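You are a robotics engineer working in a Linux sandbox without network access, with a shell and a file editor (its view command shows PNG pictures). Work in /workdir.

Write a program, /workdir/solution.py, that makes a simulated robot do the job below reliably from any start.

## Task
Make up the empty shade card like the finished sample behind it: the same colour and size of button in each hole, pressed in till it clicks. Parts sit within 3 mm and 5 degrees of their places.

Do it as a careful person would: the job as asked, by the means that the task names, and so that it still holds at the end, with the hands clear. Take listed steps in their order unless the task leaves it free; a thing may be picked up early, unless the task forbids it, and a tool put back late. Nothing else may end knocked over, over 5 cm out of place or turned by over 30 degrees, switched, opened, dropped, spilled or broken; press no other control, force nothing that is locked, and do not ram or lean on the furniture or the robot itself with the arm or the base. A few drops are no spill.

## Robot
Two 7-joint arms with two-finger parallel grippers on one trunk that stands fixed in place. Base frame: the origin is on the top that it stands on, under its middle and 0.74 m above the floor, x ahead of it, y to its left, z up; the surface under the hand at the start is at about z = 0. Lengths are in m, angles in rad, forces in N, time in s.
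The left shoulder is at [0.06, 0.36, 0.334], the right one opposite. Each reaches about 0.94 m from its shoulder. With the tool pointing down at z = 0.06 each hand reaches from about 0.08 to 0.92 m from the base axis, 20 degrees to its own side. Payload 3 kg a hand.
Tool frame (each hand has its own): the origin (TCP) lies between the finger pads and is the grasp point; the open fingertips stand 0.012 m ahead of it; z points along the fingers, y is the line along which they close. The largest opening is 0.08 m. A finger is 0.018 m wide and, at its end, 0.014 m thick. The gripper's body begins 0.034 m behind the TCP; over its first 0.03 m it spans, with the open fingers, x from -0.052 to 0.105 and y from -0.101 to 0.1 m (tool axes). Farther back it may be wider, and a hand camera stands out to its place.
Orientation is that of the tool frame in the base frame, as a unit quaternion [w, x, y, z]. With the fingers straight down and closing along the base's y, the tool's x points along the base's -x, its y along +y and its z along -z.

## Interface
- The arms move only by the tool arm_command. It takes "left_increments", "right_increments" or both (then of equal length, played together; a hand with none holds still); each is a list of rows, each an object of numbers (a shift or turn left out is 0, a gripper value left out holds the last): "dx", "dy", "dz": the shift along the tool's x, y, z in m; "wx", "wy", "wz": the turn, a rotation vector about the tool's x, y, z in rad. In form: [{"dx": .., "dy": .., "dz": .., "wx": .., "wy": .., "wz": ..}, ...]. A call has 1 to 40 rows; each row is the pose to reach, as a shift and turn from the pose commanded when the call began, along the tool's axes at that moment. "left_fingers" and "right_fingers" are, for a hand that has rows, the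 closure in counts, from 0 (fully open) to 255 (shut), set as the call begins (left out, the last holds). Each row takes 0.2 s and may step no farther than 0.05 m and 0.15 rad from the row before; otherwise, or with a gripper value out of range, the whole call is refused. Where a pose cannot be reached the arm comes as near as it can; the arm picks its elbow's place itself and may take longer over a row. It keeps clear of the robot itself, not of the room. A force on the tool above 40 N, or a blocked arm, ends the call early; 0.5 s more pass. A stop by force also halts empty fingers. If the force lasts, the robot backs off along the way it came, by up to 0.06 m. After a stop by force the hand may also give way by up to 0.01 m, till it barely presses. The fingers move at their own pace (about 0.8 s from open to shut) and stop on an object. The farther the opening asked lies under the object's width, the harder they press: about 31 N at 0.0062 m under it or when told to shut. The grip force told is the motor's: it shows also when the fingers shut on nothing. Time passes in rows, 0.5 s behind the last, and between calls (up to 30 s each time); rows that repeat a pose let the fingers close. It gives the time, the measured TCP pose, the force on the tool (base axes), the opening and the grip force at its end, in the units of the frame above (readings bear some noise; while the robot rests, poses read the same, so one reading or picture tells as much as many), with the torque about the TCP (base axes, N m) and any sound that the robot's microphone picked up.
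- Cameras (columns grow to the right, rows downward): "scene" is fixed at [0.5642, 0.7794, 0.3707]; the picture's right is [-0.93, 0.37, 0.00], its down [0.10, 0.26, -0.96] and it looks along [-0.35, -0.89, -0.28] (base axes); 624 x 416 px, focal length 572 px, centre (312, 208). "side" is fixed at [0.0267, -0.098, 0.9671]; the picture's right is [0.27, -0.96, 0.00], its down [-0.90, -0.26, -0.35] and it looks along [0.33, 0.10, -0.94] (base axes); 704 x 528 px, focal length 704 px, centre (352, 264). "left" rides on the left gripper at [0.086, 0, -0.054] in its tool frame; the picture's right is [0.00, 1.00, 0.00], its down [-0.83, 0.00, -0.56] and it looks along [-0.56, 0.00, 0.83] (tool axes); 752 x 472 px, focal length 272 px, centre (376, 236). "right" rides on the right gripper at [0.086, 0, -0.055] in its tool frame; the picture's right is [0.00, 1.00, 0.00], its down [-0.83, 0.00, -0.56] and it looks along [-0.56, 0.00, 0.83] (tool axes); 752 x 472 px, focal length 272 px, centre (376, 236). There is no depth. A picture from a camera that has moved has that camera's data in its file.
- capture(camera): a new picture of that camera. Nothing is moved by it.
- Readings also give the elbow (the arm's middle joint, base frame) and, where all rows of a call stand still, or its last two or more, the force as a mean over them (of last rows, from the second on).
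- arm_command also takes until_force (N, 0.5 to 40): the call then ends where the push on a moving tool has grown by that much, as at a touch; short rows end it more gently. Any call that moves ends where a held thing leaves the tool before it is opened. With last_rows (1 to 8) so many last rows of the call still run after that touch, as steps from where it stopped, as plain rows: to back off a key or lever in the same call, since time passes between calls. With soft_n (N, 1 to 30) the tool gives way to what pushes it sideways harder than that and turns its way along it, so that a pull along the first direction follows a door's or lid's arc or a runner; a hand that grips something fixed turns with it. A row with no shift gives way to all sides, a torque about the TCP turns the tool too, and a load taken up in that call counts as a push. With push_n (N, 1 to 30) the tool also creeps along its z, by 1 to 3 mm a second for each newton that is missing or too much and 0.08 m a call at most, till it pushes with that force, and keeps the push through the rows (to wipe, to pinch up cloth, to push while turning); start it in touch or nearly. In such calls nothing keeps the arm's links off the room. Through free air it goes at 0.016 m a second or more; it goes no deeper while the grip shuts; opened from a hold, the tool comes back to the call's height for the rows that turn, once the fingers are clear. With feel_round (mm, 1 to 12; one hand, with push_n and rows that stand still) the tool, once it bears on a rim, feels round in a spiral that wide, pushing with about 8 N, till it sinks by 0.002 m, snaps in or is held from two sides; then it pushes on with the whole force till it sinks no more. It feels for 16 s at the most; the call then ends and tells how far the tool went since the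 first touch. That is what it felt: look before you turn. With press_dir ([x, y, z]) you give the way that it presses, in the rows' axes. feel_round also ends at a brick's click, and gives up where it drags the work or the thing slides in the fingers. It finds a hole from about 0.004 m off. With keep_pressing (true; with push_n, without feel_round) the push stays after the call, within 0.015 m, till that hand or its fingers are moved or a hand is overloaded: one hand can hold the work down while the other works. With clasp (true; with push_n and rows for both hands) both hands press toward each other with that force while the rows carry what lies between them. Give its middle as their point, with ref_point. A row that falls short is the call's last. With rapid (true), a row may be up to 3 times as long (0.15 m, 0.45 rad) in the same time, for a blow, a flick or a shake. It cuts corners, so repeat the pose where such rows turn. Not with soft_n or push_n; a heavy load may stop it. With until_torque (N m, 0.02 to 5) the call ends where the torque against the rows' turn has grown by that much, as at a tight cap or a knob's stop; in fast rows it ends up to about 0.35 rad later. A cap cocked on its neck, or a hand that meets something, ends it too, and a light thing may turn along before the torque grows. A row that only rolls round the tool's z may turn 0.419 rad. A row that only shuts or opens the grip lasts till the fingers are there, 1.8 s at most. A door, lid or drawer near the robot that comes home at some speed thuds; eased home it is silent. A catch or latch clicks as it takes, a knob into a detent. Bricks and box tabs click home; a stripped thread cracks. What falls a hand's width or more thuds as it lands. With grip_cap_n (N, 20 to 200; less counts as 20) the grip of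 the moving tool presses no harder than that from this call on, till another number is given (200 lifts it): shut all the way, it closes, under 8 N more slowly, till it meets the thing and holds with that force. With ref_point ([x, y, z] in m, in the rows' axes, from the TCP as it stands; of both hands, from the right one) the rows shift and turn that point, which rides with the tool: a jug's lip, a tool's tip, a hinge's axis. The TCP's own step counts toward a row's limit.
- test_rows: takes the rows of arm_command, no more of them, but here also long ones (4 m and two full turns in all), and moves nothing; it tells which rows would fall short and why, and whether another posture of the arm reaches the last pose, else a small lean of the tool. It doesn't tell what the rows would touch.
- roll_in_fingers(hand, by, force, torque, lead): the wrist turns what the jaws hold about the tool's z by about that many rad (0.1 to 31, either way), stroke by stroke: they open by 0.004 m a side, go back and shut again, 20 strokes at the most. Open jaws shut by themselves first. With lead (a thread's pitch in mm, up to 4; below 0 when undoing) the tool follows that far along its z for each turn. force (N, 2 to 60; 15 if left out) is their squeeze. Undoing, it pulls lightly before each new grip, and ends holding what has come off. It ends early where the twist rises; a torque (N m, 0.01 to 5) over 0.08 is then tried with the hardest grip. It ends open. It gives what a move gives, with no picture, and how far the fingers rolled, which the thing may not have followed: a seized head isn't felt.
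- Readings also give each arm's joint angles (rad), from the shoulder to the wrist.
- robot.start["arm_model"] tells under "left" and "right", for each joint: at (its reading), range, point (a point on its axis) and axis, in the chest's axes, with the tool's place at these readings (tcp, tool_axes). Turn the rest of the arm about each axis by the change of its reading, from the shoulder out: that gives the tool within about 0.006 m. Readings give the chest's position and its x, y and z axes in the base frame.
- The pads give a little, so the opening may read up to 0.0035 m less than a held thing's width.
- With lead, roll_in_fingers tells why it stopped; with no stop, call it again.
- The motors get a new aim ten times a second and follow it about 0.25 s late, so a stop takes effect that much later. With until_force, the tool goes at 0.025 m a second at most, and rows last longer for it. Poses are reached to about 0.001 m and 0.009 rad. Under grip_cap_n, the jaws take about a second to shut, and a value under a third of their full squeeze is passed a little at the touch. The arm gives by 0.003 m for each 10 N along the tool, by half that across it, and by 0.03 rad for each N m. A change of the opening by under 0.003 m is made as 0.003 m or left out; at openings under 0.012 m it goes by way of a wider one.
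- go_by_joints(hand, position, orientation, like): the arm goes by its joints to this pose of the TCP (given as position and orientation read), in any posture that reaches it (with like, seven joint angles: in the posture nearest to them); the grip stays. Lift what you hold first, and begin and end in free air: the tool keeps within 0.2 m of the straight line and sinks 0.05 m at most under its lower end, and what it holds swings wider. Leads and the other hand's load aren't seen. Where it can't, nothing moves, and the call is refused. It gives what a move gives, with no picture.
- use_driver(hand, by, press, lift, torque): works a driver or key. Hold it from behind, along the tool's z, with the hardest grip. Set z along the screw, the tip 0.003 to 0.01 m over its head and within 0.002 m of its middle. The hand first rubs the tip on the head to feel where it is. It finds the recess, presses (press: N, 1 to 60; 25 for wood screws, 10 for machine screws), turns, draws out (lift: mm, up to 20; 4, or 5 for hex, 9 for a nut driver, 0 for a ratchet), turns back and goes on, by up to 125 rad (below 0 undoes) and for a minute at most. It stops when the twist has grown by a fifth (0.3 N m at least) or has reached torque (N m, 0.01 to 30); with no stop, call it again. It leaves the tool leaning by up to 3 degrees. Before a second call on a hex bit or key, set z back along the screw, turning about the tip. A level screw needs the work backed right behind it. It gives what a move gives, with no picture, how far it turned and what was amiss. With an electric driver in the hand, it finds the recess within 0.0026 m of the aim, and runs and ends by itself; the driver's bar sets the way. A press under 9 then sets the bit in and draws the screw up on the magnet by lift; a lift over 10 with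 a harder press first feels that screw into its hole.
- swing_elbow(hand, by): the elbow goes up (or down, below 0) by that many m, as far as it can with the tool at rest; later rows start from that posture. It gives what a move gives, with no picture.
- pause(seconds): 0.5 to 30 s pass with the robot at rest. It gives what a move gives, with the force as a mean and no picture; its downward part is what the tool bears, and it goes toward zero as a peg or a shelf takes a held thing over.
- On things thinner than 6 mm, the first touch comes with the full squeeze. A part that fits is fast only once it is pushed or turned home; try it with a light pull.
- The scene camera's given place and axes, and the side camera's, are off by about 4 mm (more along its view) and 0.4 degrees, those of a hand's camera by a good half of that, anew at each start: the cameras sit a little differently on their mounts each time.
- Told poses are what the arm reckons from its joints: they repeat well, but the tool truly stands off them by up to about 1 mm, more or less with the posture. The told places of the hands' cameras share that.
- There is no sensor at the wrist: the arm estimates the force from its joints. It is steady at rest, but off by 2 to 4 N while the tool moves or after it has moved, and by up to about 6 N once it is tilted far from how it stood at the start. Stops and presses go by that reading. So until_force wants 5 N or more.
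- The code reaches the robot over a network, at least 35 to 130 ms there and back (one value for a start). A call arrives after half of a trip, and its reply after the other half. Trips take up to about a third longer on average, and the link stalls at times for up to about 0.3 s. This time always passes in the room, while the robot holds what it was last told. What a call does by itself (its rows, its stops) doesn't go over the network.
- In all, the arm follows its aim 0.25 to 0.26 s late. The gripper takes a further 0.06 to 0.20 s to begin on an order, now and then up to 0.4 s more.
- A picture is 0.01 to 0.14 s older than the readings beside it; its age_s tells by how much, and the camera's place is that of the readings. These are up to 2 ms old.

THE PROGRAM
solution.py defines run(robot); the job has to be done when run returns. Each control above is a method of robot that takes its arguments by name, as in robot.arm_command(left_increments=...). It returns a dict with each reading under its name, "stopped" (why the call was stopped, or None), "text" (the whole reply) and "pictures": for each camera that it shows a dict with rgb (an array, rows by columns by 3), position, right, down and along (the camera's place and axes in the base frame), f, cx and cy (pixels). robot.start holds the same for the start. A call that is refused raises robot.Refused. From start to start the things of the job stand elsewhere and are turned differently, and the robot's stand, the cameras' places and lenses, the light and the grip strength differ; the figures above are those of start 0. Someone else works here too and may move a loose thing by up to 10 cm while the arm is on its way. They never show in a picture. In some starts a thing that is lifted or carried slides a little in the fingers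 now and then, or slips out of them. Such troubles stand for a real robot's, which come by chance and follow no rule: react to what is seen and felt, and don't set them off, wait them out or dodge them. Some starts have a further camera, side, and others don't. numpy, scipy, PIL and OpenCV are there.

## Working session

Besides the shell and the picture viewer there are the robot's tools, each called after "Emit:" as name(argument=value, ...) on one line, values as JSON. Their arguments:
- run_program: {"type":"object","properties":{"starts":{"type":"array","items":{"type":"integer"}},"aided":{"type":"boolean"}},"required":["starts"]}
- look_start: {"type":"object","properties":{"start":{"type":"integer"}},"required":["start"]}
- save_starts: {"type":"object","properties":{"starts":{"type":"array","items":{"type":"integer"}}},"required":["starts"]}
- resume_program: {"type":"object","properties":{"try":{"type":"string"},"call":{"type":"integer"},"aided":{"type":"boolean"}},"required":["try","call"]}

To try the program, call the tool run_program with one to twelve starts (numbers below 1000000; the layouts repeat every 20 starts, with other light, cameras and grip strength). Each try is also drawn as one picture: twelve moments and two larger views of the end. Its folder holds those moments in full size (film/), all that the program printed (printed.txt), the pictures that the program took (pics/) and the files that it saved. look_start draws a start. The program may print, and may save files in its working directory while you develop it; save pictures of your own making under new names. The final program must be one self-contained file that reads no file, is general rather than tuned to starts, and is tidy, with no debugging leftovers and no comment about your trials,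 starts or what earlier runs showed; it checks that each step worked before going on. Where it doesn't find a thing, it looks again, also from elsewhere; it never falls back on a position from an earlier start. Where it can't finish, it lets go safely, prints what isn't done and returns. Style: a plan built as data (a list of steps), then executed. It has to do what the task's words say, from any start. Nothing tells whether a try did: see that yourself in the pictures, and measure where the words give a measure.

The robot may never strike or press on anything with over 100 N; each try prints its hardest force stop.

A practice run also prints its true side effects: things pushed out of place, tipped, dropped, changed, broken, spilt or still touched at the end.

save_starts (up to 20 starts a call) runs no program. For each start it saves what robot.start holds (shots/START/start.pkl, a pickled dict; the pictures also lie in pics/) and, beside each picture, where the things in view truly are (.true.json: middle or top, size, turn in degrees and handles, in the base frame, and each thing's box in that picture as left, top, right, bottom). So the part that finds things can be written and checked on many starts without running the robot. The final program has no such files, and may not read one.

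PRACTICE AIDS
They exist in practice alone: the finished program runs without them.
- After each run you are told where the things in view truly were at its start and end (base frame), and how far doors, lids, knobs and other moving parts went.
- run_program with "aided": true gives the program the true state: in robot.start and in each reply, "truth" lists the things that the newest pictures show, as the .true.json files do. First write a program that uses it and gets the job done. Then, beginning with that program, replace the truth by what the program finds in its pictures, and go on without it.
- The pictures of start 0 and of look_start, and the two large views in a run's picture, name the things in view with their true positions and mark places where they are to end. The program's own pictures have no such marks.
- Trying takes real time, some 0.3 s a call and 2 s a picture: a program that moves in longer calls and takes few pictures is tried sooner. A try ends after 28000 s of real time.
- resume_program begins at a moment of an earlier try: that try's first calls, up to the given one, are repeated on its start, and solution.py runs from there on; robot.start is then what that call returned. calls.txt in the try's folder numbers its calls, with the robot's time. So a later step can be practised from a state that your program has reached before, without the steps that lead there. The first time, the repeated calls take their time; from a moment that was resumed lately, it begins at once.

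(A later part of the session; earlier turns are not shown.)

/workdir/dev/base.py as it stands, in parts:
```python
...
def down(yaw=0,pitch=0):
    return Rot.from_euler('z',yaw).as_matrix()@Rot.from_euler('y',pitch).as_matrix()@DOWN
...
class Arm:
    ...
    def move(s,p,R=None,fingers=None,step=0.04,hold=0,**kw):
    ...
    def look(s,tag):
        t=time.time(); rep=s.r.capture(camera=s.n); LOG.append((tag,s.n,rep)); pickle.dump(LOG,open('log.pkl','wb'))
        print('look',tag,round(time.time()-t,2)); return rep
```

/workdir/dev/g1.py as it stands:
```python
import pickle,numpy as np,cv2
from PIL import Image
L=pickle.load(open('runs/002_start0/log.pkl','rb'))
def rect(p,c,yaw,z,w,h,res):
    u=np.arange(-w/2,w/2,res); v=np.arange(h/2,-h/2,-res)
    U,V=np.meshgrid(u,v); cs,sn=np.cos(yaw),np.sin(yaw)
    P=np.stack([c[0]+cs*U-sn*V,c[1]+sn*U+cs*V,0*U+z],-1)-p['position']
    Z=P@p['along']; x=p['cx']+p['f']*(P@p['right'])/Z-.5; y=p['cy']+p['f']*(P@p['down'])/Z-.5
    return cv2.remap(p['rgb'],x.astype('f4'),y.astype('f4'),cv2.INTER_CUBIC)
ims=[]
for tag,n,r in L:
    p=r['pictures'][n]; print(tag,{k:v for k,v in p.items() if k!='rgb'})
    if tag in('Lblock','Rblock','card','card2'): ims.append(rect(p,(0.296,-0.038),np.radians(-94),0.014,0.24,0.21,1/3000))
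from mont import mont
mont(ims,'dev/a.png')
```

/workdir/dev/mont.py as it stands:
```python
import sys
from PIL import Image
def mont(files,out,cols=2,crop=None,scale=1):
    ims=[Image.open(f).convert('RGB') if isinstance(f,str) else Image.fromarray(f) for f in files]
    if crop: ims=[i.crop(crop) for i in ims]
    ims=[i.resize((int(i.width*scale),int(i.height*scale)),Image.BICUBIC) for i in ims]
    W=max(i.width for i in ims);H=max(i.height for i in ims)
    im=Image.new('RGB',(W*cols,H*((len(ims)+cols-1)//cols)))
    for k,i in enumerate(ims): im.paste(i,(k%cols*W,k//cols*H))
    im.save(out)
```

View /workdir/dev/a.png

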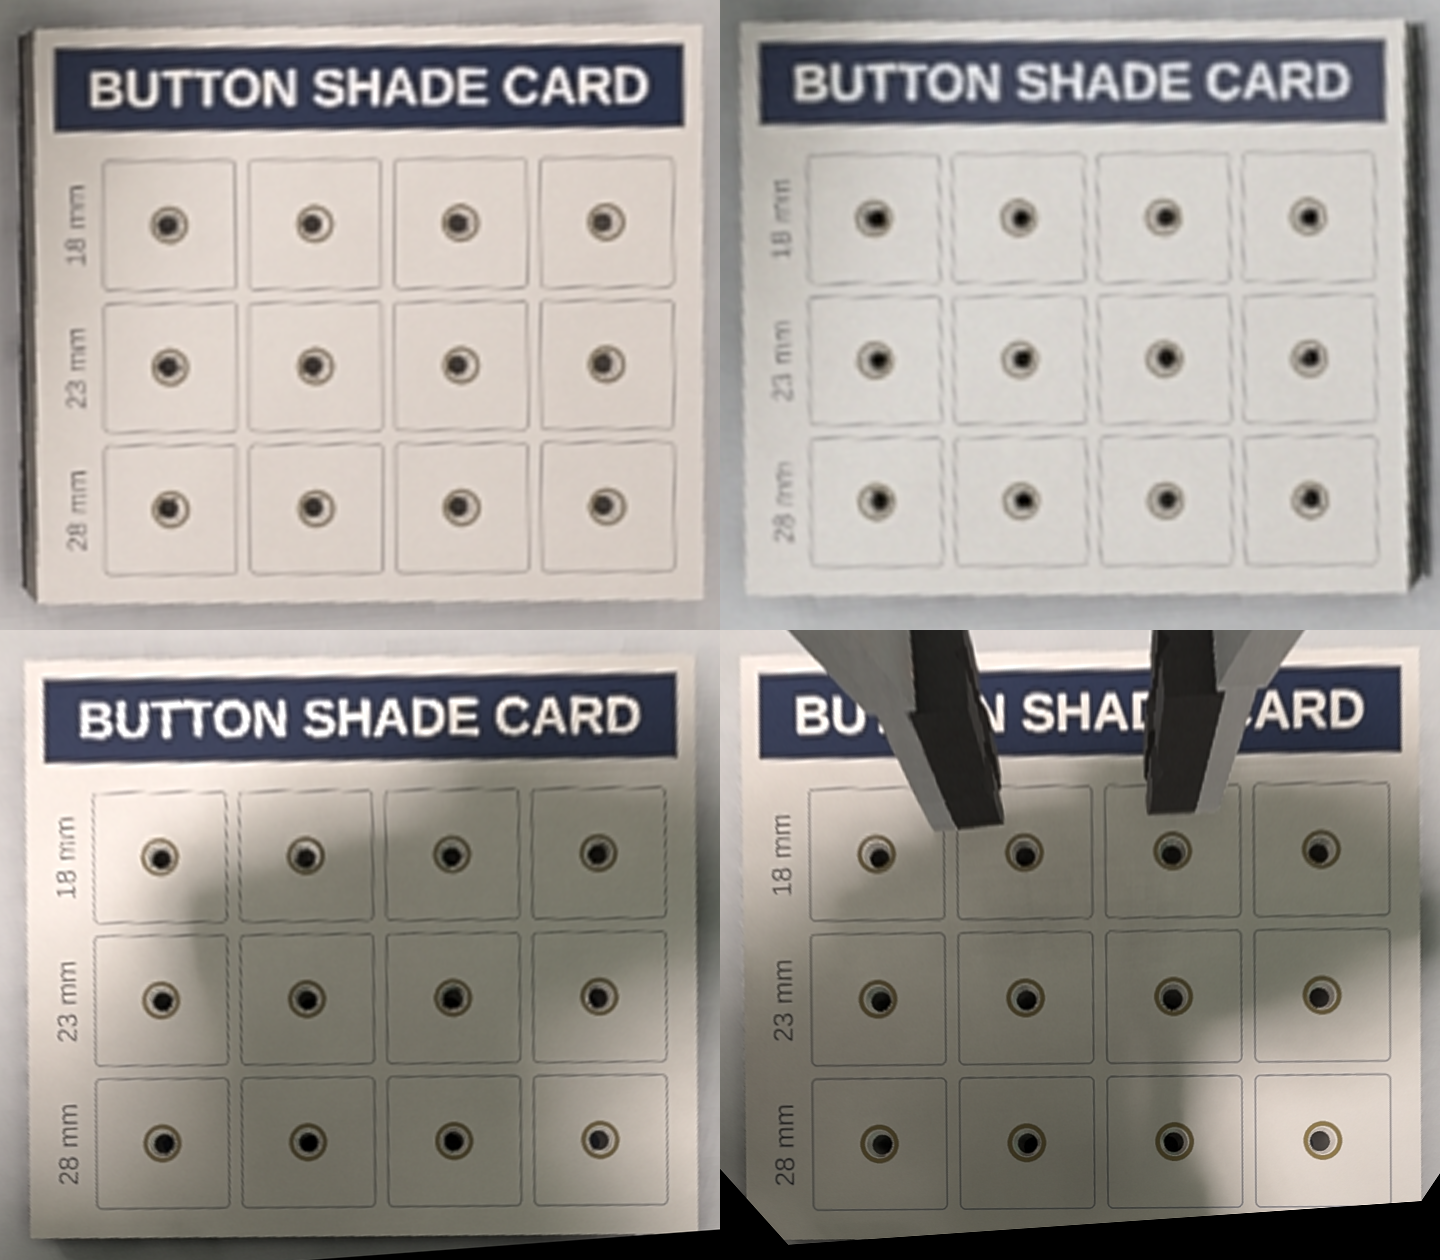

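```bash
cd /workdir; cat > dev/g2.py <<'E'
exec(open('dev/g1.py').read().split('ims=[]')[0])
from mont import mont
print(cv2.__version__)
p=[r['pictures'][n] for t,n,r in L if t=='card2'][0]
ims=[]
yaw=np.radians(-94)
for u,v in [(1172,997),(1174,1141),(1323,1141)]:
    U=(u-720)/3000-.12; V=.105-(v-630)/3000
    c=(0.296+np.cos(yaw)*U-np.sin(yaw)*V,-0.038+np.sin(yaw)*U+np.cos(yaw)*V)
    ims.append(rect(p,c,yaw,0.014,0.02,0.02,0.00005))
mont(ims,'dev/a.png',cols=3)
# triangulate mast clamp
d=pickle.load(open('shots/0/start.pkl','rb'))['pictures']
def ray(p,u,v):
    r=p['along']+(u-p['cx'])/p['f']*p['right']+(v-p['cy'])/p['f']*p['down']; return p['position'],r/np.linalg.norm(r)
def tri(rs):
    A=sum(np.eye(3)-np.outer(d,d) for o,d in rs); b=sum((np.eye(3)-np.outer(d,d))@o for o,d in rs); return np.linalg.solve(A,b)
print(tri([ray(d['side'],258,456),ray(d['scene'],422,222)]), tri([ray(d['side'],296,462),ray(d['scene'],412,218)]))
ims=[]
for t,n,r in L:
    if t in('Lblock','Rblock','btn'):
        im=r['pictures'][n]['rgb']; h=cv2.cvtColor(im,cv2.COLOR_RGB2HSV_FULL)
        ims+=[im,cv2.applyColorMap(h[...,1],cv2.COLORMAP_JET)[...,::-1].copy()]
mont(ims,'dev/b.png')
E
python3 dev/g2.py
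```

```text
4.12.0
[0.07182969 0.02960898 0.0924988 ] [ 0.07243428 -0.01241903  0.08747049]
```

View /workdir/dev/a.png

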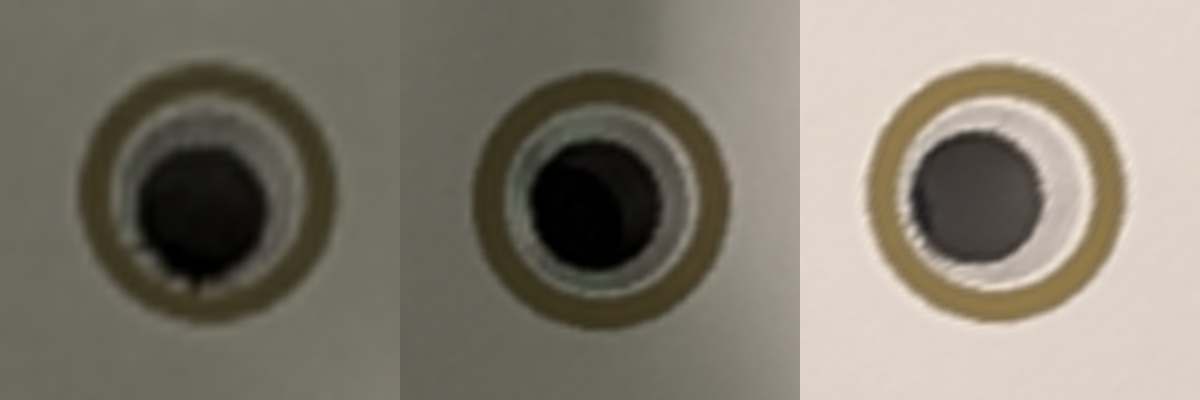

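View /workdir/dev/b.png

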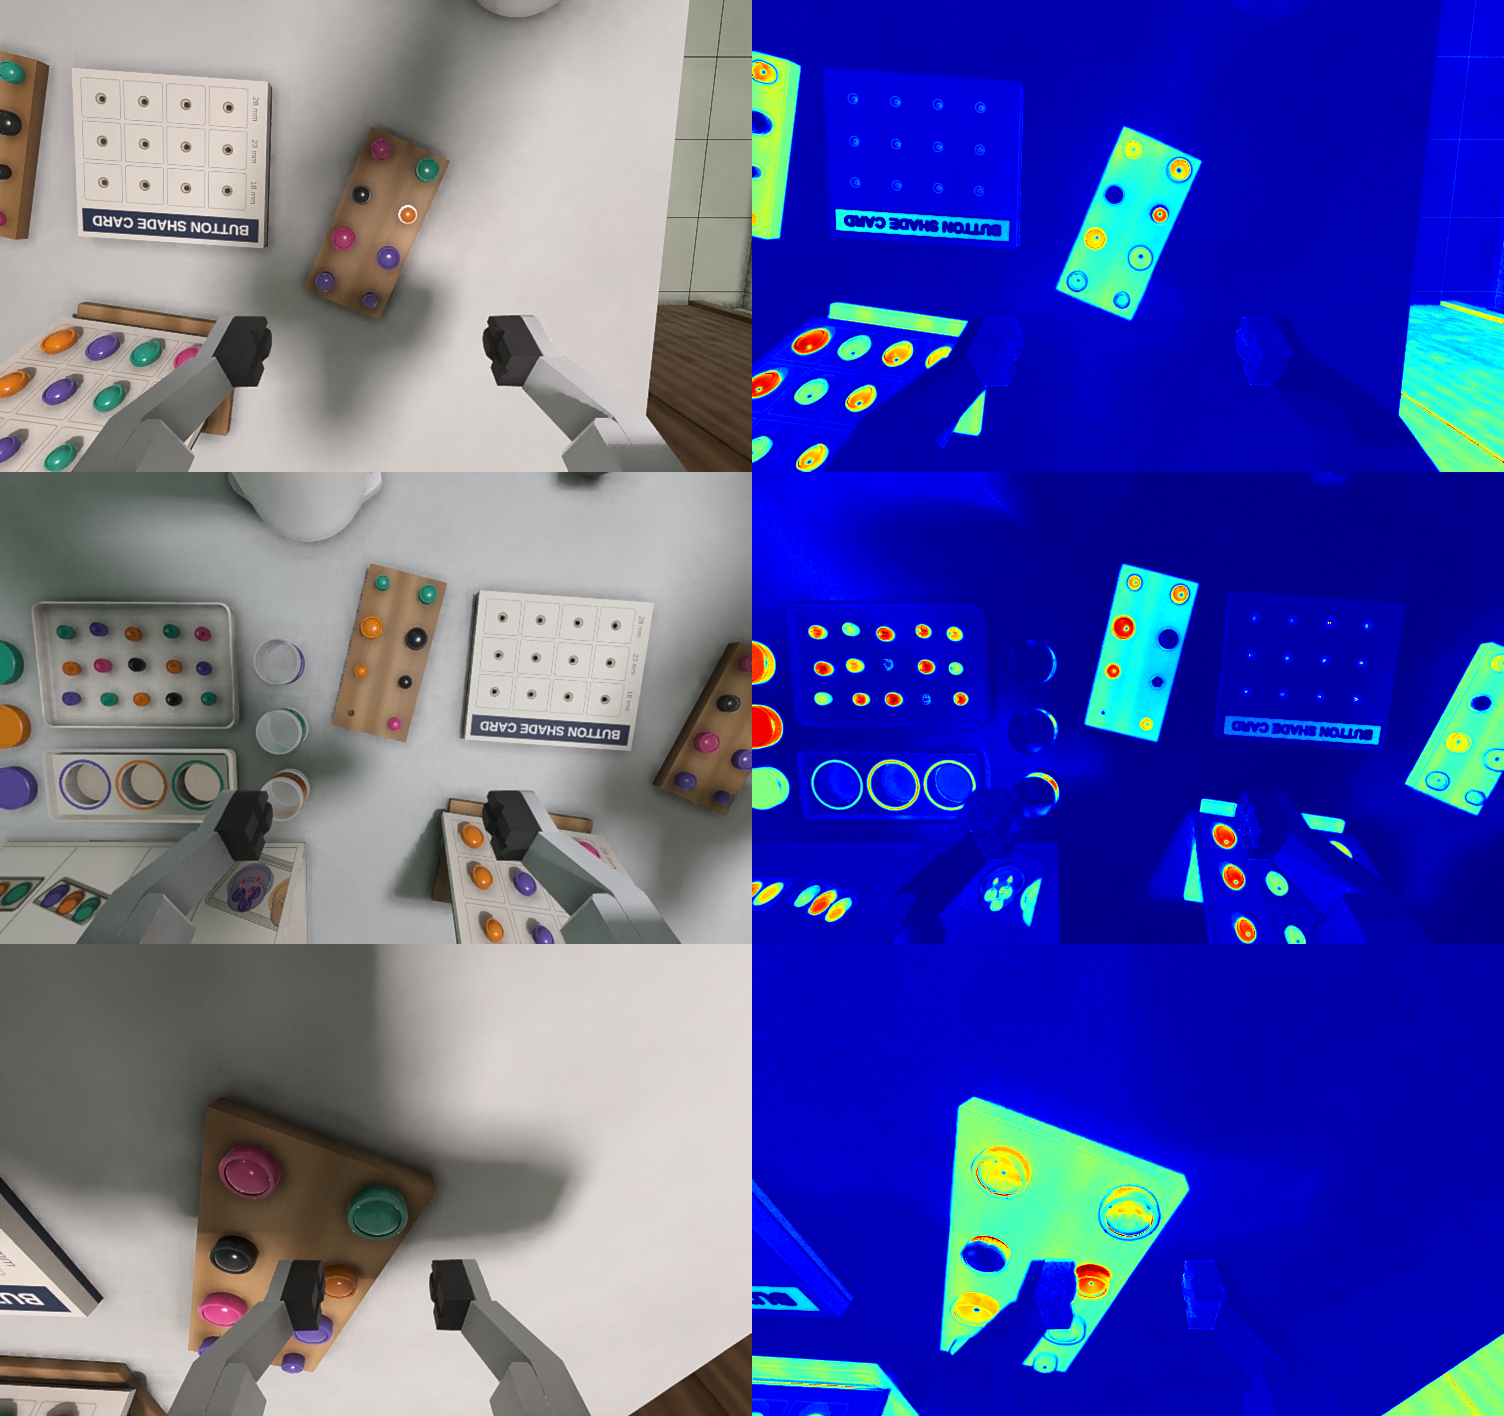

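```bash
cd /workdir; cat > dev/vis0.py <<'E'
import cv2, numpy as np
from scipy.optimize import least_squares
from scipy.spatial.transform import Rotation as Rot
CARD_TOP=0.014
GRID=np.array([(-0.066+0.048*c,0.028-0.047*r) for r in range(3) for c in range(4)])
def place(pose,pts,z):
    c,s=np.cos(pose[2]),np.sin(pose[2]); pts=np.asarray(pts,float)
    return np.stack([pose[0]+c*pts[...,0]-s*pts[...,1],pose[1]+s*pts[...,0]+c*pts[...,1],0*pts[...,0]+z],-1)
class View:
    def __init__(s,pic,mount=np.zeros(6)):
        s.pic=pic; s.rgb=pic['rgb']; s.f=pic['f']; s.c=np.array([pic['cx'],pic['cy']])-.5; s.set(mount)
    def set(s,m):
        R=np.stack([s.pic['right'],s.pic['down'],s.pic['along']],1)
        s.p=s.pic['position']+R@m[:3]; s.R=R@Rot.from_rotvec(m[3:6]).as_matrix(); return s
    def project(s,P):
        Q=(np.asarray(P)-s.p)@s.R; return s.c+s.f*Q[...,:2]/np.maximum(Q[...,2:],1e-3)
    def ground(s,px,z):
        q=(np.asarray(px,float)-s.c)/s.f; d=q[...,:1]*s.R[:,0]+q[...,1:]*s.R[:,1]+s.R[:,2]
        return s.p+d*((z-s.p[2])/d[...,2:])
    def sample(s,img,P):
        px=s.project(P).astype('f4'); return cv2.remap(img,px[...,0],px[...,1],cv2.INTER_LINEAR)
    def sees(s,P,m=5):
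        px=s.project(P); h,w=s.rgb.shape[:2]; return (px[...,0]>m)&(px[...,0]<w-m)&(px[...,1]>m)&(px[...,1]<h-m)
def ring(view,P,search=0.006):
    res=0.00025; n=int(0.0085/res); N=n+int(search/res)
    a=np.arange(-N,N+1)*res; X,Y=np.meshgrid(a,a,indexing='ij')
    img=view.sample(view.rgb,np.stack([P[0]+X,P[1]+Y,0*X+P[2]],-1))
    g=np.log(img[...,2].astype('f4')+8)
    r=np.hypot(X,Y)[N-n:N+n+1,N-n:N+n+1]
    t=np.tanh((r-0.0063)/0.0006).astype('f4'); m=((r>0.0053)&(r<0.008)).astype('f4')
    t=(t-(t*m).sum()/m.sum())*m
    cor=lambda i,k: cv2.matchTemplate(i,k,cv2.TM_CCORR)
    g=g-g.mean()
    num=cor(g,t); var=cor(g*g,m)-cor(g,m)**2/m.sum()
    sc=num/np.sqrt((np.maximum(var,0)+m.sum()*0.02**2)*(t*t).sum())
    i,j=np.unravel_index(np.argmax(sc[1:-1,1:-1]),sc[1:-1,1:-1].shape); i+=1;j+=1
    sub=lambda a,b,c: np.clip(0.5*(a-c)/(a-2*b+c-1e-9),-1,1)
    return P+np.array([i-(N-n)+sub(*sc[i-1:i+2,j]),j-(N-n)+sub(*sc[i,j-1:j+2]),0])*res, sc[i,j]
def calibrate(views,pose,free=False):
    obs=[]
    for v in views:
        o=[]
        for k,P in enumerate(place(pose,GRID,CARD_TOP)):
            if v.sees(P,15):
                Q,sc=ring(v,P,0.008)
                if sc>0.8: o.append((k,v.project(Q)))
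        obs.append(([k for k,_ in o],np.array([p for _,p in o]).reshape(-1,2)))
    def res(x):
        G=GRID*(1+x[9:11]) if free else GRID
        return np.concatenate([(v.set(x).project(place(x[6:9],G[k],CARD_TOP))-px).ravel() for v,(k,px) in zip(views,obs)]+[x[:3]/0.003*0.3,x[3:6]/0.005*0.3])
    r=least_squares(res,np.r_[np.zeros(6),pose,[0,0] if free else []],loss='soft_l1',x_scale=0.001)
    print('calib',[len(k) for k,_ in obs],np.round(r.x*1e3,2),'rms',r.fun.std())
    return r.x[:6],r.x[6:9]
E
cat dev/base.py dev/vis0.py > solution.py; cat >> solution.py <<'E'
def run(robot):
    L=Arm(robot,'left'); R=Arm(robot,'right')
    T={t['name']:t for t in robot.start['truth']}
    c=T['empty shade card']; pose=np.r_[c['centre'][:2],np.radians(c['yaw'])]
    R.move([0.36,-0.36,0.28],down(0,0))
    L.move([0.35,0.2,0.28],down(0,0))
    vs=[]
    for yaw,z,pit in [(0,0.16,0.4),(-0.9,0.09,0),(0.9,0.09,0),(0,0.07,0)]:
        L.move([pose[0]+0.01,pose[1],z],down(yaw,pit)); vs.append(View(L.look('cal')['pictures']['left']))
    calibrate(vs,pose,True)
    for v in vs: v.set(np.zeros(6))
    m,pose=calibrate(vs,pose)
    for i,(name,k,off) in enumerate([('large teal button',9,(0,0)),('large pink button',8,(0,0)),('large purple button',10,(0.0015,0)),('small purple button',2,(-0.0015,0)),('medium pink button',4,(0,0.002)),('medium orange button',7,(0.003,0))]):
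        b=np.array(T[name]['centre']); d=T[name]['size'][0]
        print('-----',name,off)
        L.move([b[0],b[1],0.06],down(0),fingers=d+0.012); L.look('btn')
        L.move([b[0],b[1],0.026],step=0.01)
        L.move(L.cp,fingers=0); L.look('grip')
        L.move([b[0],b[1],0.06],step=0.015)
        H=place(pose,GRID[k],CARD_TOP)
        L.move([H[0],H[1],0.055])
        v=View(L.look('hover')['pictures']['left'],m); Q,sc=ring(v,H); print('ring',(Q-H)*1e3,sc)
        H=Q+np.r_[off,0]
        L.move([H[0],H[1],0.038],step=0.01)
        if i==0 or i==2:
            for z in np.arange(0.036,0.0195,-0.0015):
                rep=L.move([H[0],H[1],z])
                print([l for l in rep['text'].split('\n') if not l.startswith(('left','right','chest'))])
        else:
            rep=L.move([H[0],H[1],0.018],step=0.003,until_force=22)
            print(rep['text'])
        L.look('pressed')
        L.move(L.cp,fingers=d+0.004)
        L.move([H[0],H[1],0.06],step=0.015); L.look('done')
E
```

```text
(no output)
```

Emit:
run_program(starts=[0], aided=true)

```text
start 0: the program ran to its end; ended at 112 s after 114 calls; force stops 0; side effects: none; picture: runs/003_start0/film.png
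truly, at the start (base frame, m): empty shade card middle [0.296, -0.038, 0.007], turned -94.0 degrees; large teal button middle [0.305, 0.259, 0.014], turned 67.0 degrees; medium orange button middle [0.357, 0.237, 0.014], turned 67.0 degrees; large purple button middle [0.408, 0.215, 0.014], turned 67.0 degrees; small purple button middle [0.46, 0.193, 0.014], turned 67.0 degrees; medium pink button middle [0.283, 0.206, 0.014], turned 67.0 degrees; large pink button middle [0.385, 0.161, 0.014], turned 67.0 degrees; medium purple button middle [0.437, 0.139, 0.014], turned 67.0 degrees; medium teal button middle [0.2, -0.208, 0.014], turned 76.0 degrees; small pink button middle [0.363, -0.248, 0.014], turned 76.0 degrees; small teal button middle [0.186, -0.264, 0.014], turned 76.0 degrees; large orange button middle [0.24, -0.277, 0.014], turned 76.0 degrees; small orange button middle [0.295, -0.291, 0.014], turned 76.0 degrees; finished sample card middle [0.556, -0.082, 0.091], turned -99.0 degrees; orange button pot middle [0.455, -0.39, 0.021], turned -90.0 degrees; button block middle [0.371, 0.199, 0.006], turned -113.0 degrees
truly, at the end (base frame, m): empty shade card middle [0.295, -0.037, 0.007], turned -94.0 degrees; large teal button middle [0.233, -0.014, 0.016], turned 66.0 degrees; medium orange button middle [0.272, -0.113, 0.017], turned 66.0 degrees; large purple button middle [0.229, -0.061, 0.021], turned 62.0 degrees; small purple button middle [0.323, -0.069, 0.016], turned 67.0 degrees; medium pink button middle [0.283, 0.031, 0.016], turned 67.0 degrees; large pink button middle [0.236, 0.034, 0.016], turned 66.0 degrees; medium purple button middle [0.437, 0.139, 0.014], turned 67.0 degrees; medium teal button middle [0.2, -0.208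, 0.014], turned 76.0 degrees; small pink button middle [0.363, -0.248, 0.014], turned 76.0 degrees; small teal button middle [0.186, -0.264, 0.014], turned 76.0 degrees; large orange button middle [0.24, -0.277, 0.014], turned 76.0 degrees; small orange button middle [0.295, -0.291, 0.014], turned 76.0 degrees; large black button middle [0.254, -0.221, 0.014], turned 76.0 degrees; small black button middle [0.309, -0.234, 0.014], turned 76.0 degrees; button block middle [0.275, -0.256, 0.006], turned -104.0 degrees
0.357 0.237 0.06 ] err mm [0.  0.6 0.2] rot [-0.002  0.    -0.002] F [-1.0, 1.0, 0.2] w 0.0354 0.1 t 99.2 None [] 1.15 []
look btn 0.88
move left [0.357 0.237 0.026] err mm [0.4 0.5 0.2] rot [ 0.004 -0.002  0.   ] F [-1.3, 0.1, 0.6] w 0.0354 0.0 t 100.7 None [] 1.45 []
move left [0.357 0.237 0.026] err mm [0.3 0.4 0.4] rot [ 0.002 -0.002  0.   ] F [-1.4, 0.5, 1.0] w 0.0211 30.9 t 101.6 None [] 1.61 []
look grip 0.93
move left [0.357 0.237 0.06 ] err mm [-0.1  0.5  0.7] rot [ 0.002 -0.002  0.   ] F [-1.1, 1.3, -0.4] w 0.0211 30.9 t 102.8 None [] 2.1 []
move left [ 0.2732 -0.1154  0.055 ] err mm [ 0.73  0.82 -0.4 ] rot [0.002 0.    0.   ] F [-1.6, 1.1, 0.9] w 0.0211 31.3 t 106.2 None [] 4.45 []
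look hover 0.99
ring [-0.82629523  2.49554664  0.        ] 0.9761767
move left [ 0.2753 -0.1129  0.038 ] err mm [ 0.56  0.22 -0.3 ] rot [ 0.002 -0.002  0.   ] F [-1.2, 0.2, 1.4] w 0.0211 30.8 t 108.0 None [] 1.54 []
move left [ 0.2753 -0.1129  0.018 ] err mm [ 0.26  0.22 17.1 ] rot [0.002 0.    0.   ] F [-1.4, 0.9, 4.3] w 0.0211 31.3 t 109.7 stopped in row 6 (left hand): the force on the tool changed by as much as was asked; the commanded pose now lies on the row's line, as far along as the tool got [] 2.25 []
t: 109.7
left_position: [0.2756, -0.1127, 0.0351]
left_orientation: [0.0, 0.0, 1.0, 0.001]
left_contact_force: [-1.4, 0.9, 4.3]
left_ft_torque: [-0.07, -0.17, -0.04]
left_width: 0.0211
left_gripper_force: 31.3
left_joint angles: [2.037, 0.735, -0.81, 2.218, 0.997, 0.614, 0.475]
left_elbow: [-0.0009, 0.1061, 0.5299]
right_position: [0.3598, -0.3598, 0.2798]
right_orientation: [0.001, 0.0, 1.0, 0.0]
right_contact_force: [-0.2, -1.4, 0.7]
right_ft_torque: [0.08, 0.02, 0.07]
right_width: 0.08
right_gripper_force: 0.0
right_joint angles: [0.03, -0.761, -0.03, 2.889, -0.026, 1.014, 0.019]
right_elbow: [-0.0982, -0.3669, 0.6201]
left joints allow a turn about the tool's z of: [5.585, -1.222]
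chest position: [-0.0002, -0.0002, 0.3339]
chest axes: [[1.0, 0.0, 0.0], [0.0, 1.0, 0.0], [0.0, 0.0, 1.0]]
stopped in row 6 (left hand): the force on the tool changed by as much as was asked; the commanded pose now lies on the row's line, as far along as the tool got
look pressed 1.27
move left [ 0.2756 -0.1127  0.0351] err mm [-0.1  0.2 -0.3] rot [ 0.    -0.002 -0.   ] F [-1.2, 1.3, 1.8] w 0.027 0.0 t 111.0 None [] 1.2 []
move left [ 0.2753 -0.1129  0.06  ] err mm [-0.74  0.32 -0.4 ] rot [-0.002  0.     0.   ] F [-0.5, 1.2, -0.3] w 0.027 0.0 t 112.0 None [] 0.72 []
look done 1.01
```

```bash
cd /workdir; grep -v -E '^(right|chest|left_|left joints|look|\[.t: [0-9.]*.\]$)' runs/003_start0/printed.txt | sed -e 's/rot \[[^]]*\]//' -e 's/\[\] [0-9.]* \[\]$//' | cut -c1-190
```

```text
move right [ 0.36 -0.36  0.28] err mm [-0.2  0.   0. ]  F [-0.2, -2.3, -0.6] w 0.08 0.1 t 2.0 None 
move left [0.35 0.2  0.28] err mm [-0.1  0.3  0. ]  F [-0.9, 0.0, 1.2] w 0.08 0.1 t 3.5 None 
move left [ 0.306 -0.038  0.16 ] err mm [-0.4 -0.7 -0.2]  F [-1.9, 0.8, 1.9] w 0.08 0.0 t 5.5 None 
move left [ 0.306 -0.038  0.09 ] err mm [ 0.   0.2 -0.6]  F [-2.4, 0.3, 2.0] w 0.08 0.0 t 7.5 None 
move left [ 0.306 -0.038  0.09 ] err mm [ 0.  -0.2 -0.2]  F [-1.8, 1.5, 0.6] w 0.08 0.2 t 10.8 None 
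move left [ 0.306 -0.038  0.07 ] err mm [ 0.2  0.  -0.5]  F [-0.1, 0.9, 1.2] w 0.08 0.1 t 12.8 None 
calib [12, 11, 11, 12] [-5.70000e-01  1.50000e-01  2.86000e+00  4.32000e+00  1.65000e+00
  4.82000e+00  2.97230e+02 -3.88300e+01 -1.63619e+03 -1.80000e-01
  1.20000e-01] rms 0.15197945978211813
calib [12, 11, 11, 12] [-5.70000e-01  1.60000e-01  2.85000e+00  4.35000e+00  1.64000e+00
  4.81000e+00  2.97230e+02 -3.88300e+01 -1.63618e+03] rms 0.1524076937152471
----- large teal button (0, 0)
move left [0.305 0.259 0.06 ] err mm [-0.6 -0.3  0.2]  F [-2.1, 0.4, 0.4] w 0.04 0.0 t 17.6 None 
move left [0.305 0.259 0.026] err mm [ 0.1  0.  -0.1]  F [-0.7, 1.5, 0.7] w 0.04 0.1 t 19.0 None 
move left [0.305 0.259 0.026] err mm [ 0.1  0.1 -0.1]  F [-0.9, 1.6, 0.8] w 0.0269 31.1 t 20.2 None 
move left [0.305 0.259 0.06 ] err mm [ 0.3 -0.5 -0.1]  F [-1.2, 1.1, -0.4] w 0.0269 30.7 t 21.4 None 
move left [ 0.2325 -0.0166  0.055 ] err mm [-0.24  0.05 -0.4 ]  F [-1.3, 2.2, 0.1] w 0.0269 31.0 t 23.6 None 
ring [-0.33377098  0.09322051  0.        ] 0.9705251
move left [ 0.2322 -0.0165  0.038 ] err mm [ 0.19 -0.14 -0.7 ]  F [-1.6, 1.1, -0.1] w 0.0269 31.1 t 24.6 None 
move left [ 0.2322 -0.0165  0.036 ] err mm [ 0.09 -0.24  0.  ]  F [0.1, 0.4, 0.0] w 0.0269 30.8 t 25.3 None 
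move left [ 0.2322 -0.0165  0.0345] err mm [ 0.39 -0.04  0.4 ]  F [-0.6, -0.1, 0.0] w 0.0269 31.5 t 26.1 None 
move left [ 0.2322 -0.0165  0.033 ] err mm [-0.01 -0.04  0.1 ]  F [-1.2, 1.1, 0.3] w 0.0269 30.6 t 26.9 None 
move left [ 0.2322 -0.0165  0.0315] err mm [-0.21 -0.24  0.  ]  F [-0.9, 2.5, -0.2] w 0.0269 31.1 t 27.6 None 
move left [ 0.2322 -0.0165  0.03  ] err mm [-0.31 -0.34 -0.2 ]  F [-1.0, 1.4, 1.4] w 0.0269 31.1 t 28.5 None 
move left [ 0.2322 -0.0165  0.0285] err mm [-0.11 -0.34  0.6 ]  F [-1.7, 1.7, 2.4] w 0.0269 30.5 t 29.3 None 
move left [ 0.2322 -0.0165  0.027 ] err mm [-0.31 -0.34  1.  ]  F [-1.8, 3.2, 4.8] w 0.0269 31.2 t 30.0 None 
['t: 30.0', 'heard: snap']
move left [ 0.2322 -0.0165  0.0255] err mm [-0.31 -0.34  2.5 ]  F [-1.8, 3.4, 8.2] w 0.0269 30.9 t 30.8 None 
move left [ 0.2322 -0.0165  0.024 ] err mm [-0.31 -0.34  4.  ]  F [-3.0, 4.6, 14.8] w 0.0269 31.1 t 31.5 None 
move left [ 0.2322 -0.0165  0.0225] err mm [-0.31 -0.34  5.5 ]  F [-3.6, 5.1, 17.8] w 0.0269 31.0 t 32.3 None 
move left [ 0.2322 -0.0165  0.021 ] err mm [-0.31 -0.34  7.  ]  F [-4.7, 6.3, 24.6] w 0.0269 30.2 t 33.0 None 
move left [ 0.2322 -0.0165  0.021 ] err mm [-0.41 -0.14  6.9 ]  F [-0.7, 2.1, 0.0] w 0.0318 0.2 t 35.1 None 
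move left [ 0.2322 -0.0165  0.06  ] err mm [ 0.19  0.46 -0.6 ]  F [-0.9, 0.2, 0.4] w 0.0318 0.1 t 36.2 None 
----- large pink button (0, 0)
move left [0.385 0.161 0.06 ] err mm [-0.2  0.2 -0.2]  F [-0.7, -1.0, -0.5] w 0.0398 0.0 t 38.1 None 
move left [0.385 0.161 0.026] err mm [-0.4  0.1 -0.5]  F [-0.5, 0.8, 2.0] w 0.0398 0.2 t 39.5 None 
move left [0.385 0.161 0.026] err mm [-0.4  0.1 -0.5]  F [-0.5, 0.7, 2.0] w 0.0269 31.2 t 40.7 None 
move left [0.385 0.161 0.06 ] err mm [ 0.   0.1 -0.3]  F [-1.0, 0.7, 0.3] w 0.0269 31.0 t 41.9 None 
move left [0.2357 0.0313 0.055 ] err mm [-0.48 -0.64 -0.6 ]  F [-0.3, 1.6, 0.1] w 0.0269 30.8 t 43.5 None 
ring [0.27103894 0.50663772 0.        ] 0.98010373
move left [0.2359 0.0318 0.038 ] err mm [ 0.25 -0.45 -0.4 ]  F [-2.2, 0.2, 1.7] w 0.0269 31.2 t 44.5 None 
move left [0.2359 0.0318 0.018 ] err mm [0.05 0.65 9.5 ]  F [-2.1, -0.2, 0.9] w 0.0269 31.4 t 46.4 stopped in row 7 (left hand): the force on the tool changed by as much as was asked; the co
t: 46.4
heard: snap
stopped in row 7 (left hand): the force on the tool changed by as much as was asked; the commanded pose now lies on the row's line, as far along as the tool got
move left [0.236  0.0325 0.0275] err mm [ 0.7 -0.8 -0.2]  F [-1.4, 1.4, 1.1] w 0.0318 0.1 t 47.6 None 
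move left [0.2359 0.0318 0.06  ] err mm [ 0.25 -0.65  0.2 ]  F [-0.5, 0.2, 0.4] w 0.0318 0.0 t 48.8 None 
----- large purple button (0.0015, 0)
move left [0.408 0.215 0.06 ] err mm [ 0.1  0.4 -0.1]  F [-0.4, 1.4, 0.5] w 0.0398 0.1 t 50.8 None 
move left [0.408 0.215 0.026] err mm [-0.4 -0.9  0.1]  F [-2.7, 1.6, -0.2] w 0.0398 0.0 t 52.3 None 
move left [0.408 0.215 0.026] err mm [-0.6 -1.1 -0.7]  F [-2.3, 0.4, -0.1] w 0.0269 31.3 t 53.4 None 
move left [0.408 0.215 0.06 ] err mm [ 0.  -0.9  0. ]  F [-1.3, 1.3, 1.2] w 0.0269 30.8 t 54.7 None 
move left [ 0.2294 -0.0645  0.055 ] err mm [ 1.19 -0.15 -0.2 ]  F [-0.8, -0.6, 1.9] w 0.0269 31.1 t 57.8 None 
ring [0.94275665 1.21908444 0.        ] 0.97618616
move left [ 0.2318 -0.0632  0.038 ] err mm [-0.15 -1.17 -0.2 ]  F [-1.4, 1.2, 2.3] w 0.0269 31.2 t 59.6 None 
move left [ 0.2318 -0.0632  0.036 ] err mm [-0.15 -1.27  0.2 ]  F [-1.5, 1.8, 0.8] w 0.0269 30.8 t 60.4 None 
move left [ 0.2318 -0.0632  0.0345] err mm [-0.25 -1.57  0.7 ]  F [-1.0, 0.7, -0.3] w 0.0269 31.2 t 61.1 None 
move left [ 0.2318 -0.0632  0.033 ] err mm [-0.05 -1.37  1.2 ]  F [-0.1, 2.6, 1.0] w 0.0269 31.2 t 61.9 None 
move left [ 0.2318 -0.0632  0.0315] err mm [ 0.05 -1.57  2.6 ]  F [-0.3, 3.2, 3.6] w 0.0269 30.5 t 62.6 None 
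move left [ 0.2318 -0.0632  0.03  ] err mm [ 0.25 -1.57  4.  ]  F [-1.0, 2.0, 6.2] w 0.0269 31.4 t 63.4 None 
move left [ 0.2318 -0.0632  0.0285] err mm [ 0.35 -1.77  5.4 ]  F [0.1, 4.1, 12.8] w 0.0269 31.2 t 64.1 None 
move left [ 0.2318 -0.0632  0.027 ] err mm [ 0.45 -1.87  6.9 ]  F [-0.6, 2.9, 15.2] w 0.0269 30.7 t 64.9 None 
move left [ 0.2318 -0.0632  0.0255] err mm [ 0.65 -1.97  8.2 ]  F [-1.3, 3.9, 21.1] w 0.0269 30.4 t 65.7 None 
move left [ 0.2318 -0.0632  0.024 ] err mm [ 0.95 -2.37  9.5 ]  F [-1.6, 4.3, 23.7] w 0.0269 31.1 t 66.4 None 
move left [ 0.2318 -0.0632  0.0225] err mm [ 0.85 -2.77 10.8 ]  F [-1.5, 3.4, 27.4] w 0.0269 31.6 t 67.2 None 
move left [ 0.2318 -0.0632  0.021 ] err mm [ 0.85 -3.07 10.9 ]  F [-2.2, 3.2, 29.1] w 0.0269 30.6 t 67.9 None 
move left [ 0.2318 -0.0632  0.021 ] err mm [ 0.65 -3.27 10.8 ]  F [-0.3, 1.3, -0.5] w 0.0317 0.0 t 69.9 None 
move left [ 0.2318 -0.0632  0.06  ] err mm [-0.45 -0.77  0.2 ]  F [-0.9, 2.1, 1.1] w 0.0317 0.0 t 71.0 None 
----- small purple button (-0.0015, 0)
move left [0.46  0.193 0.06 ] err mm [-0.1 -0.9  0. ]  F [-1.1, 2.6, -0.8] w 0.0317 0.0 t 73.5 None 
move left [0.46  0.193 0.026] err mm [ 0.1 -1.4 -0.3]  F [-0.8, 0.4, 0.8] w 0.0317 0.0 t 74.9 None 
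move left [0.46  0.193 0.026] err mm [ 0.1 -1.4 -0.2]  F [-0.8, 0.3, 0.8] w 0.0168 30.7 t 75.9 None 
move left [0.46  0.193 0.06 ] err mm [-0.2 -1.6 -0.1]  F [-0.1, 0.0, 0.2] w 0.0168 30.5 t 77.1 None 
move left [ 0.3232 -0.0706  0.055 ] err mm [ 0.19 -1.91 -0.4 ]  F [-1.2, 1.8, 0.2] w 0.0168 31.2 t 79.2 None 
ring [0.89128775 0.7816551  0.        ] 0.9716052
move left [ 0.3226 -0.0698  0.038 ] err mm [-0.1  -1.29 -0.5 ]  F [-1.7, 0.0, -0.4] w 0.0168 30.8 t 80.3 None 
move left [ 0.3226 -0.0698  0.018 ] err mm [ 0.1  -0.49  9.2 ]  F [-2.4, 1.5, 0.8] w 0.0168 30.6 t 82.4 stopped in row 7 (left hand): the force on the tool changed by as much as was asked; t
t: 82.4
heard: snap
stopped in row 7 (left hand): the force on the tool changed by as much as was asked; the commanded pose now lies on the row's line, as far along as the tool got
move left [ 0.3227 -0.0703  0.0272] err mm [ 0.   0.  -0.1]  F [-0.7, 0.5, -0.4] w 0.0218 0.1 t 83.7 None 
move left [ 0.3226 -0.0698  0.06  ] err mm [-0.8  -0.49 -0.3 ]  F [-1.3, 1.5, 1.0] w 0.0218 0.1 t 84.8 None 
----- medium pink button (0, 0.002)
move left [0.283 0.206 0.06 ] err mm [-1.1 -0.4  1.2]  F [-1.1, -0.4, 0.2] w 0.0347 0.1 t 86.8 None 
move left [0.283 0.206 0.026] err mm [ 0.3 -0.7  1. ]  F [-0.4, 0.5, 0.7] w 0.0347 0.0 t 88.3 None 
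move left [0.283 0.206 0.026] err mm [ 0.3 -0.7  1. ]  F [-0.4, 0.6, 0.6] w 0.0213 30.9 t 89.2 None 
move left [0.283 0.206 0.06 ] err mm [-0.4 -1.1  0.1]  F [-1.1, 1.3, -0.1] w 0.0213 30.8 t 90.5 None 
move left [0.2826 0.0283 0.055 ] err mm [ 0.32 -1.17  0.3 ]  F [-2.4, 1.2, 0.1] w 0.0213 31.2 t 92.0 None 
ring [0.93860426 1.01672307 0.        ] 0.977284
move left [0.2835 0.0313 0.038 ] err mm [-0.22 -0.29  0.1 ]  F [-1.0, 0.8, 1.9] w 0.0213 31.6 t 93.1 None 
move left [0.2835 0.0313 0.018 ] err mm [-0.12 -0.89 10.4 ]  F [-1.6, 0.2, 3.0] w 0.0213 31.1 t 95.1 stopped in row 7 (left hand): the force on the tool changed by as much as was asked; the 
t: 95.1
heard: snap
stopped in row 7 (left hand): the force on the tool changed by as much as was asked; the commanded pose now lies on the row's line, as far along as the tool got
move left [0.2834 0.0304 0.0284] err mm [0. 0. 0.]  F [-1.2, 0.5, 0.8] w 0.0274 0.0 t 96.2 None 
move left [0.2835 0.0313 0.06  ] err mm [0.48 0.01 0.2 ]  F [-1.5, 3.2, 0.2] w 0.0274 0.0 t 97.3 None 
----- medium orange button (0.003, 0)
move left [0.357 0.237 0.06 ] err mm [0.  0.6 0.2]  F [-1.0, 1.0, 0.2] w 0.0354 0.1 t 99.2 None 
move left [0.357 0.237 0.026] err mm [0.4 0.5 0.2]  F [-1.3, 0.1, 0.6] w 0.0354 0.0 t 100.7 None 
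move left [0.357 0.237 0.026] err mm [0.3 0.4 0.4]  F [-1.4, 0.5, 1.0] w 0.0211 30.9 t 101.6 None 
move left [0.357 0.237 0.06 ] err mm [-0.1  0.5  0.7]  F [-1.1, 1.3, -0.4] w 0.0211 30.9 t 102.8 None 
move left [ 0.2732 -0.1154  0.055 ] err mm [ 0.73  0.82 -0.4 ]  F [-1.6, 1.1, 0.9] w 0.0211 31.3 t 106.2 None 
ring [-0.82629523  2.49554664  0.        ] 0.9761767
move left [ 0.2753 -0.1129  0.038 ] err mm [ 0.56  0.22 -0.3 ]  F [-1.2, 0.2, 1.4] w 0.0211 30.8 t 108.0 None 
move left [ 0.2753 -0.1129  0.018 ] err mm [ 0.26  0.22 17.1 ]  F [-1.4, 0.9, 4.3] w 0.0211 31.3 t 109.7 stopped in row 6 (left hand): the force on the tool changed by as much as was asked; 
t: 109.7
stopped in row 6 (left hand): the force on the tool changed by as much as was asked; the commanded pose now lies on the row's line, as far along as the tool got
move left [ 0.2756 -0.1127  0.0351] err mm [-0.1  0.2 -0.3]  F [-1.2, 1.3, 1.8] w 0.027 0.0 t 111.0 None 
move left [ 0.2753 -0.1129  0.06  ] err mm [-0.74  0.32 -0.4 ]  F [-0.5, 1.2, -0.3] w 0.027 0.0 t 112.0 None 
```

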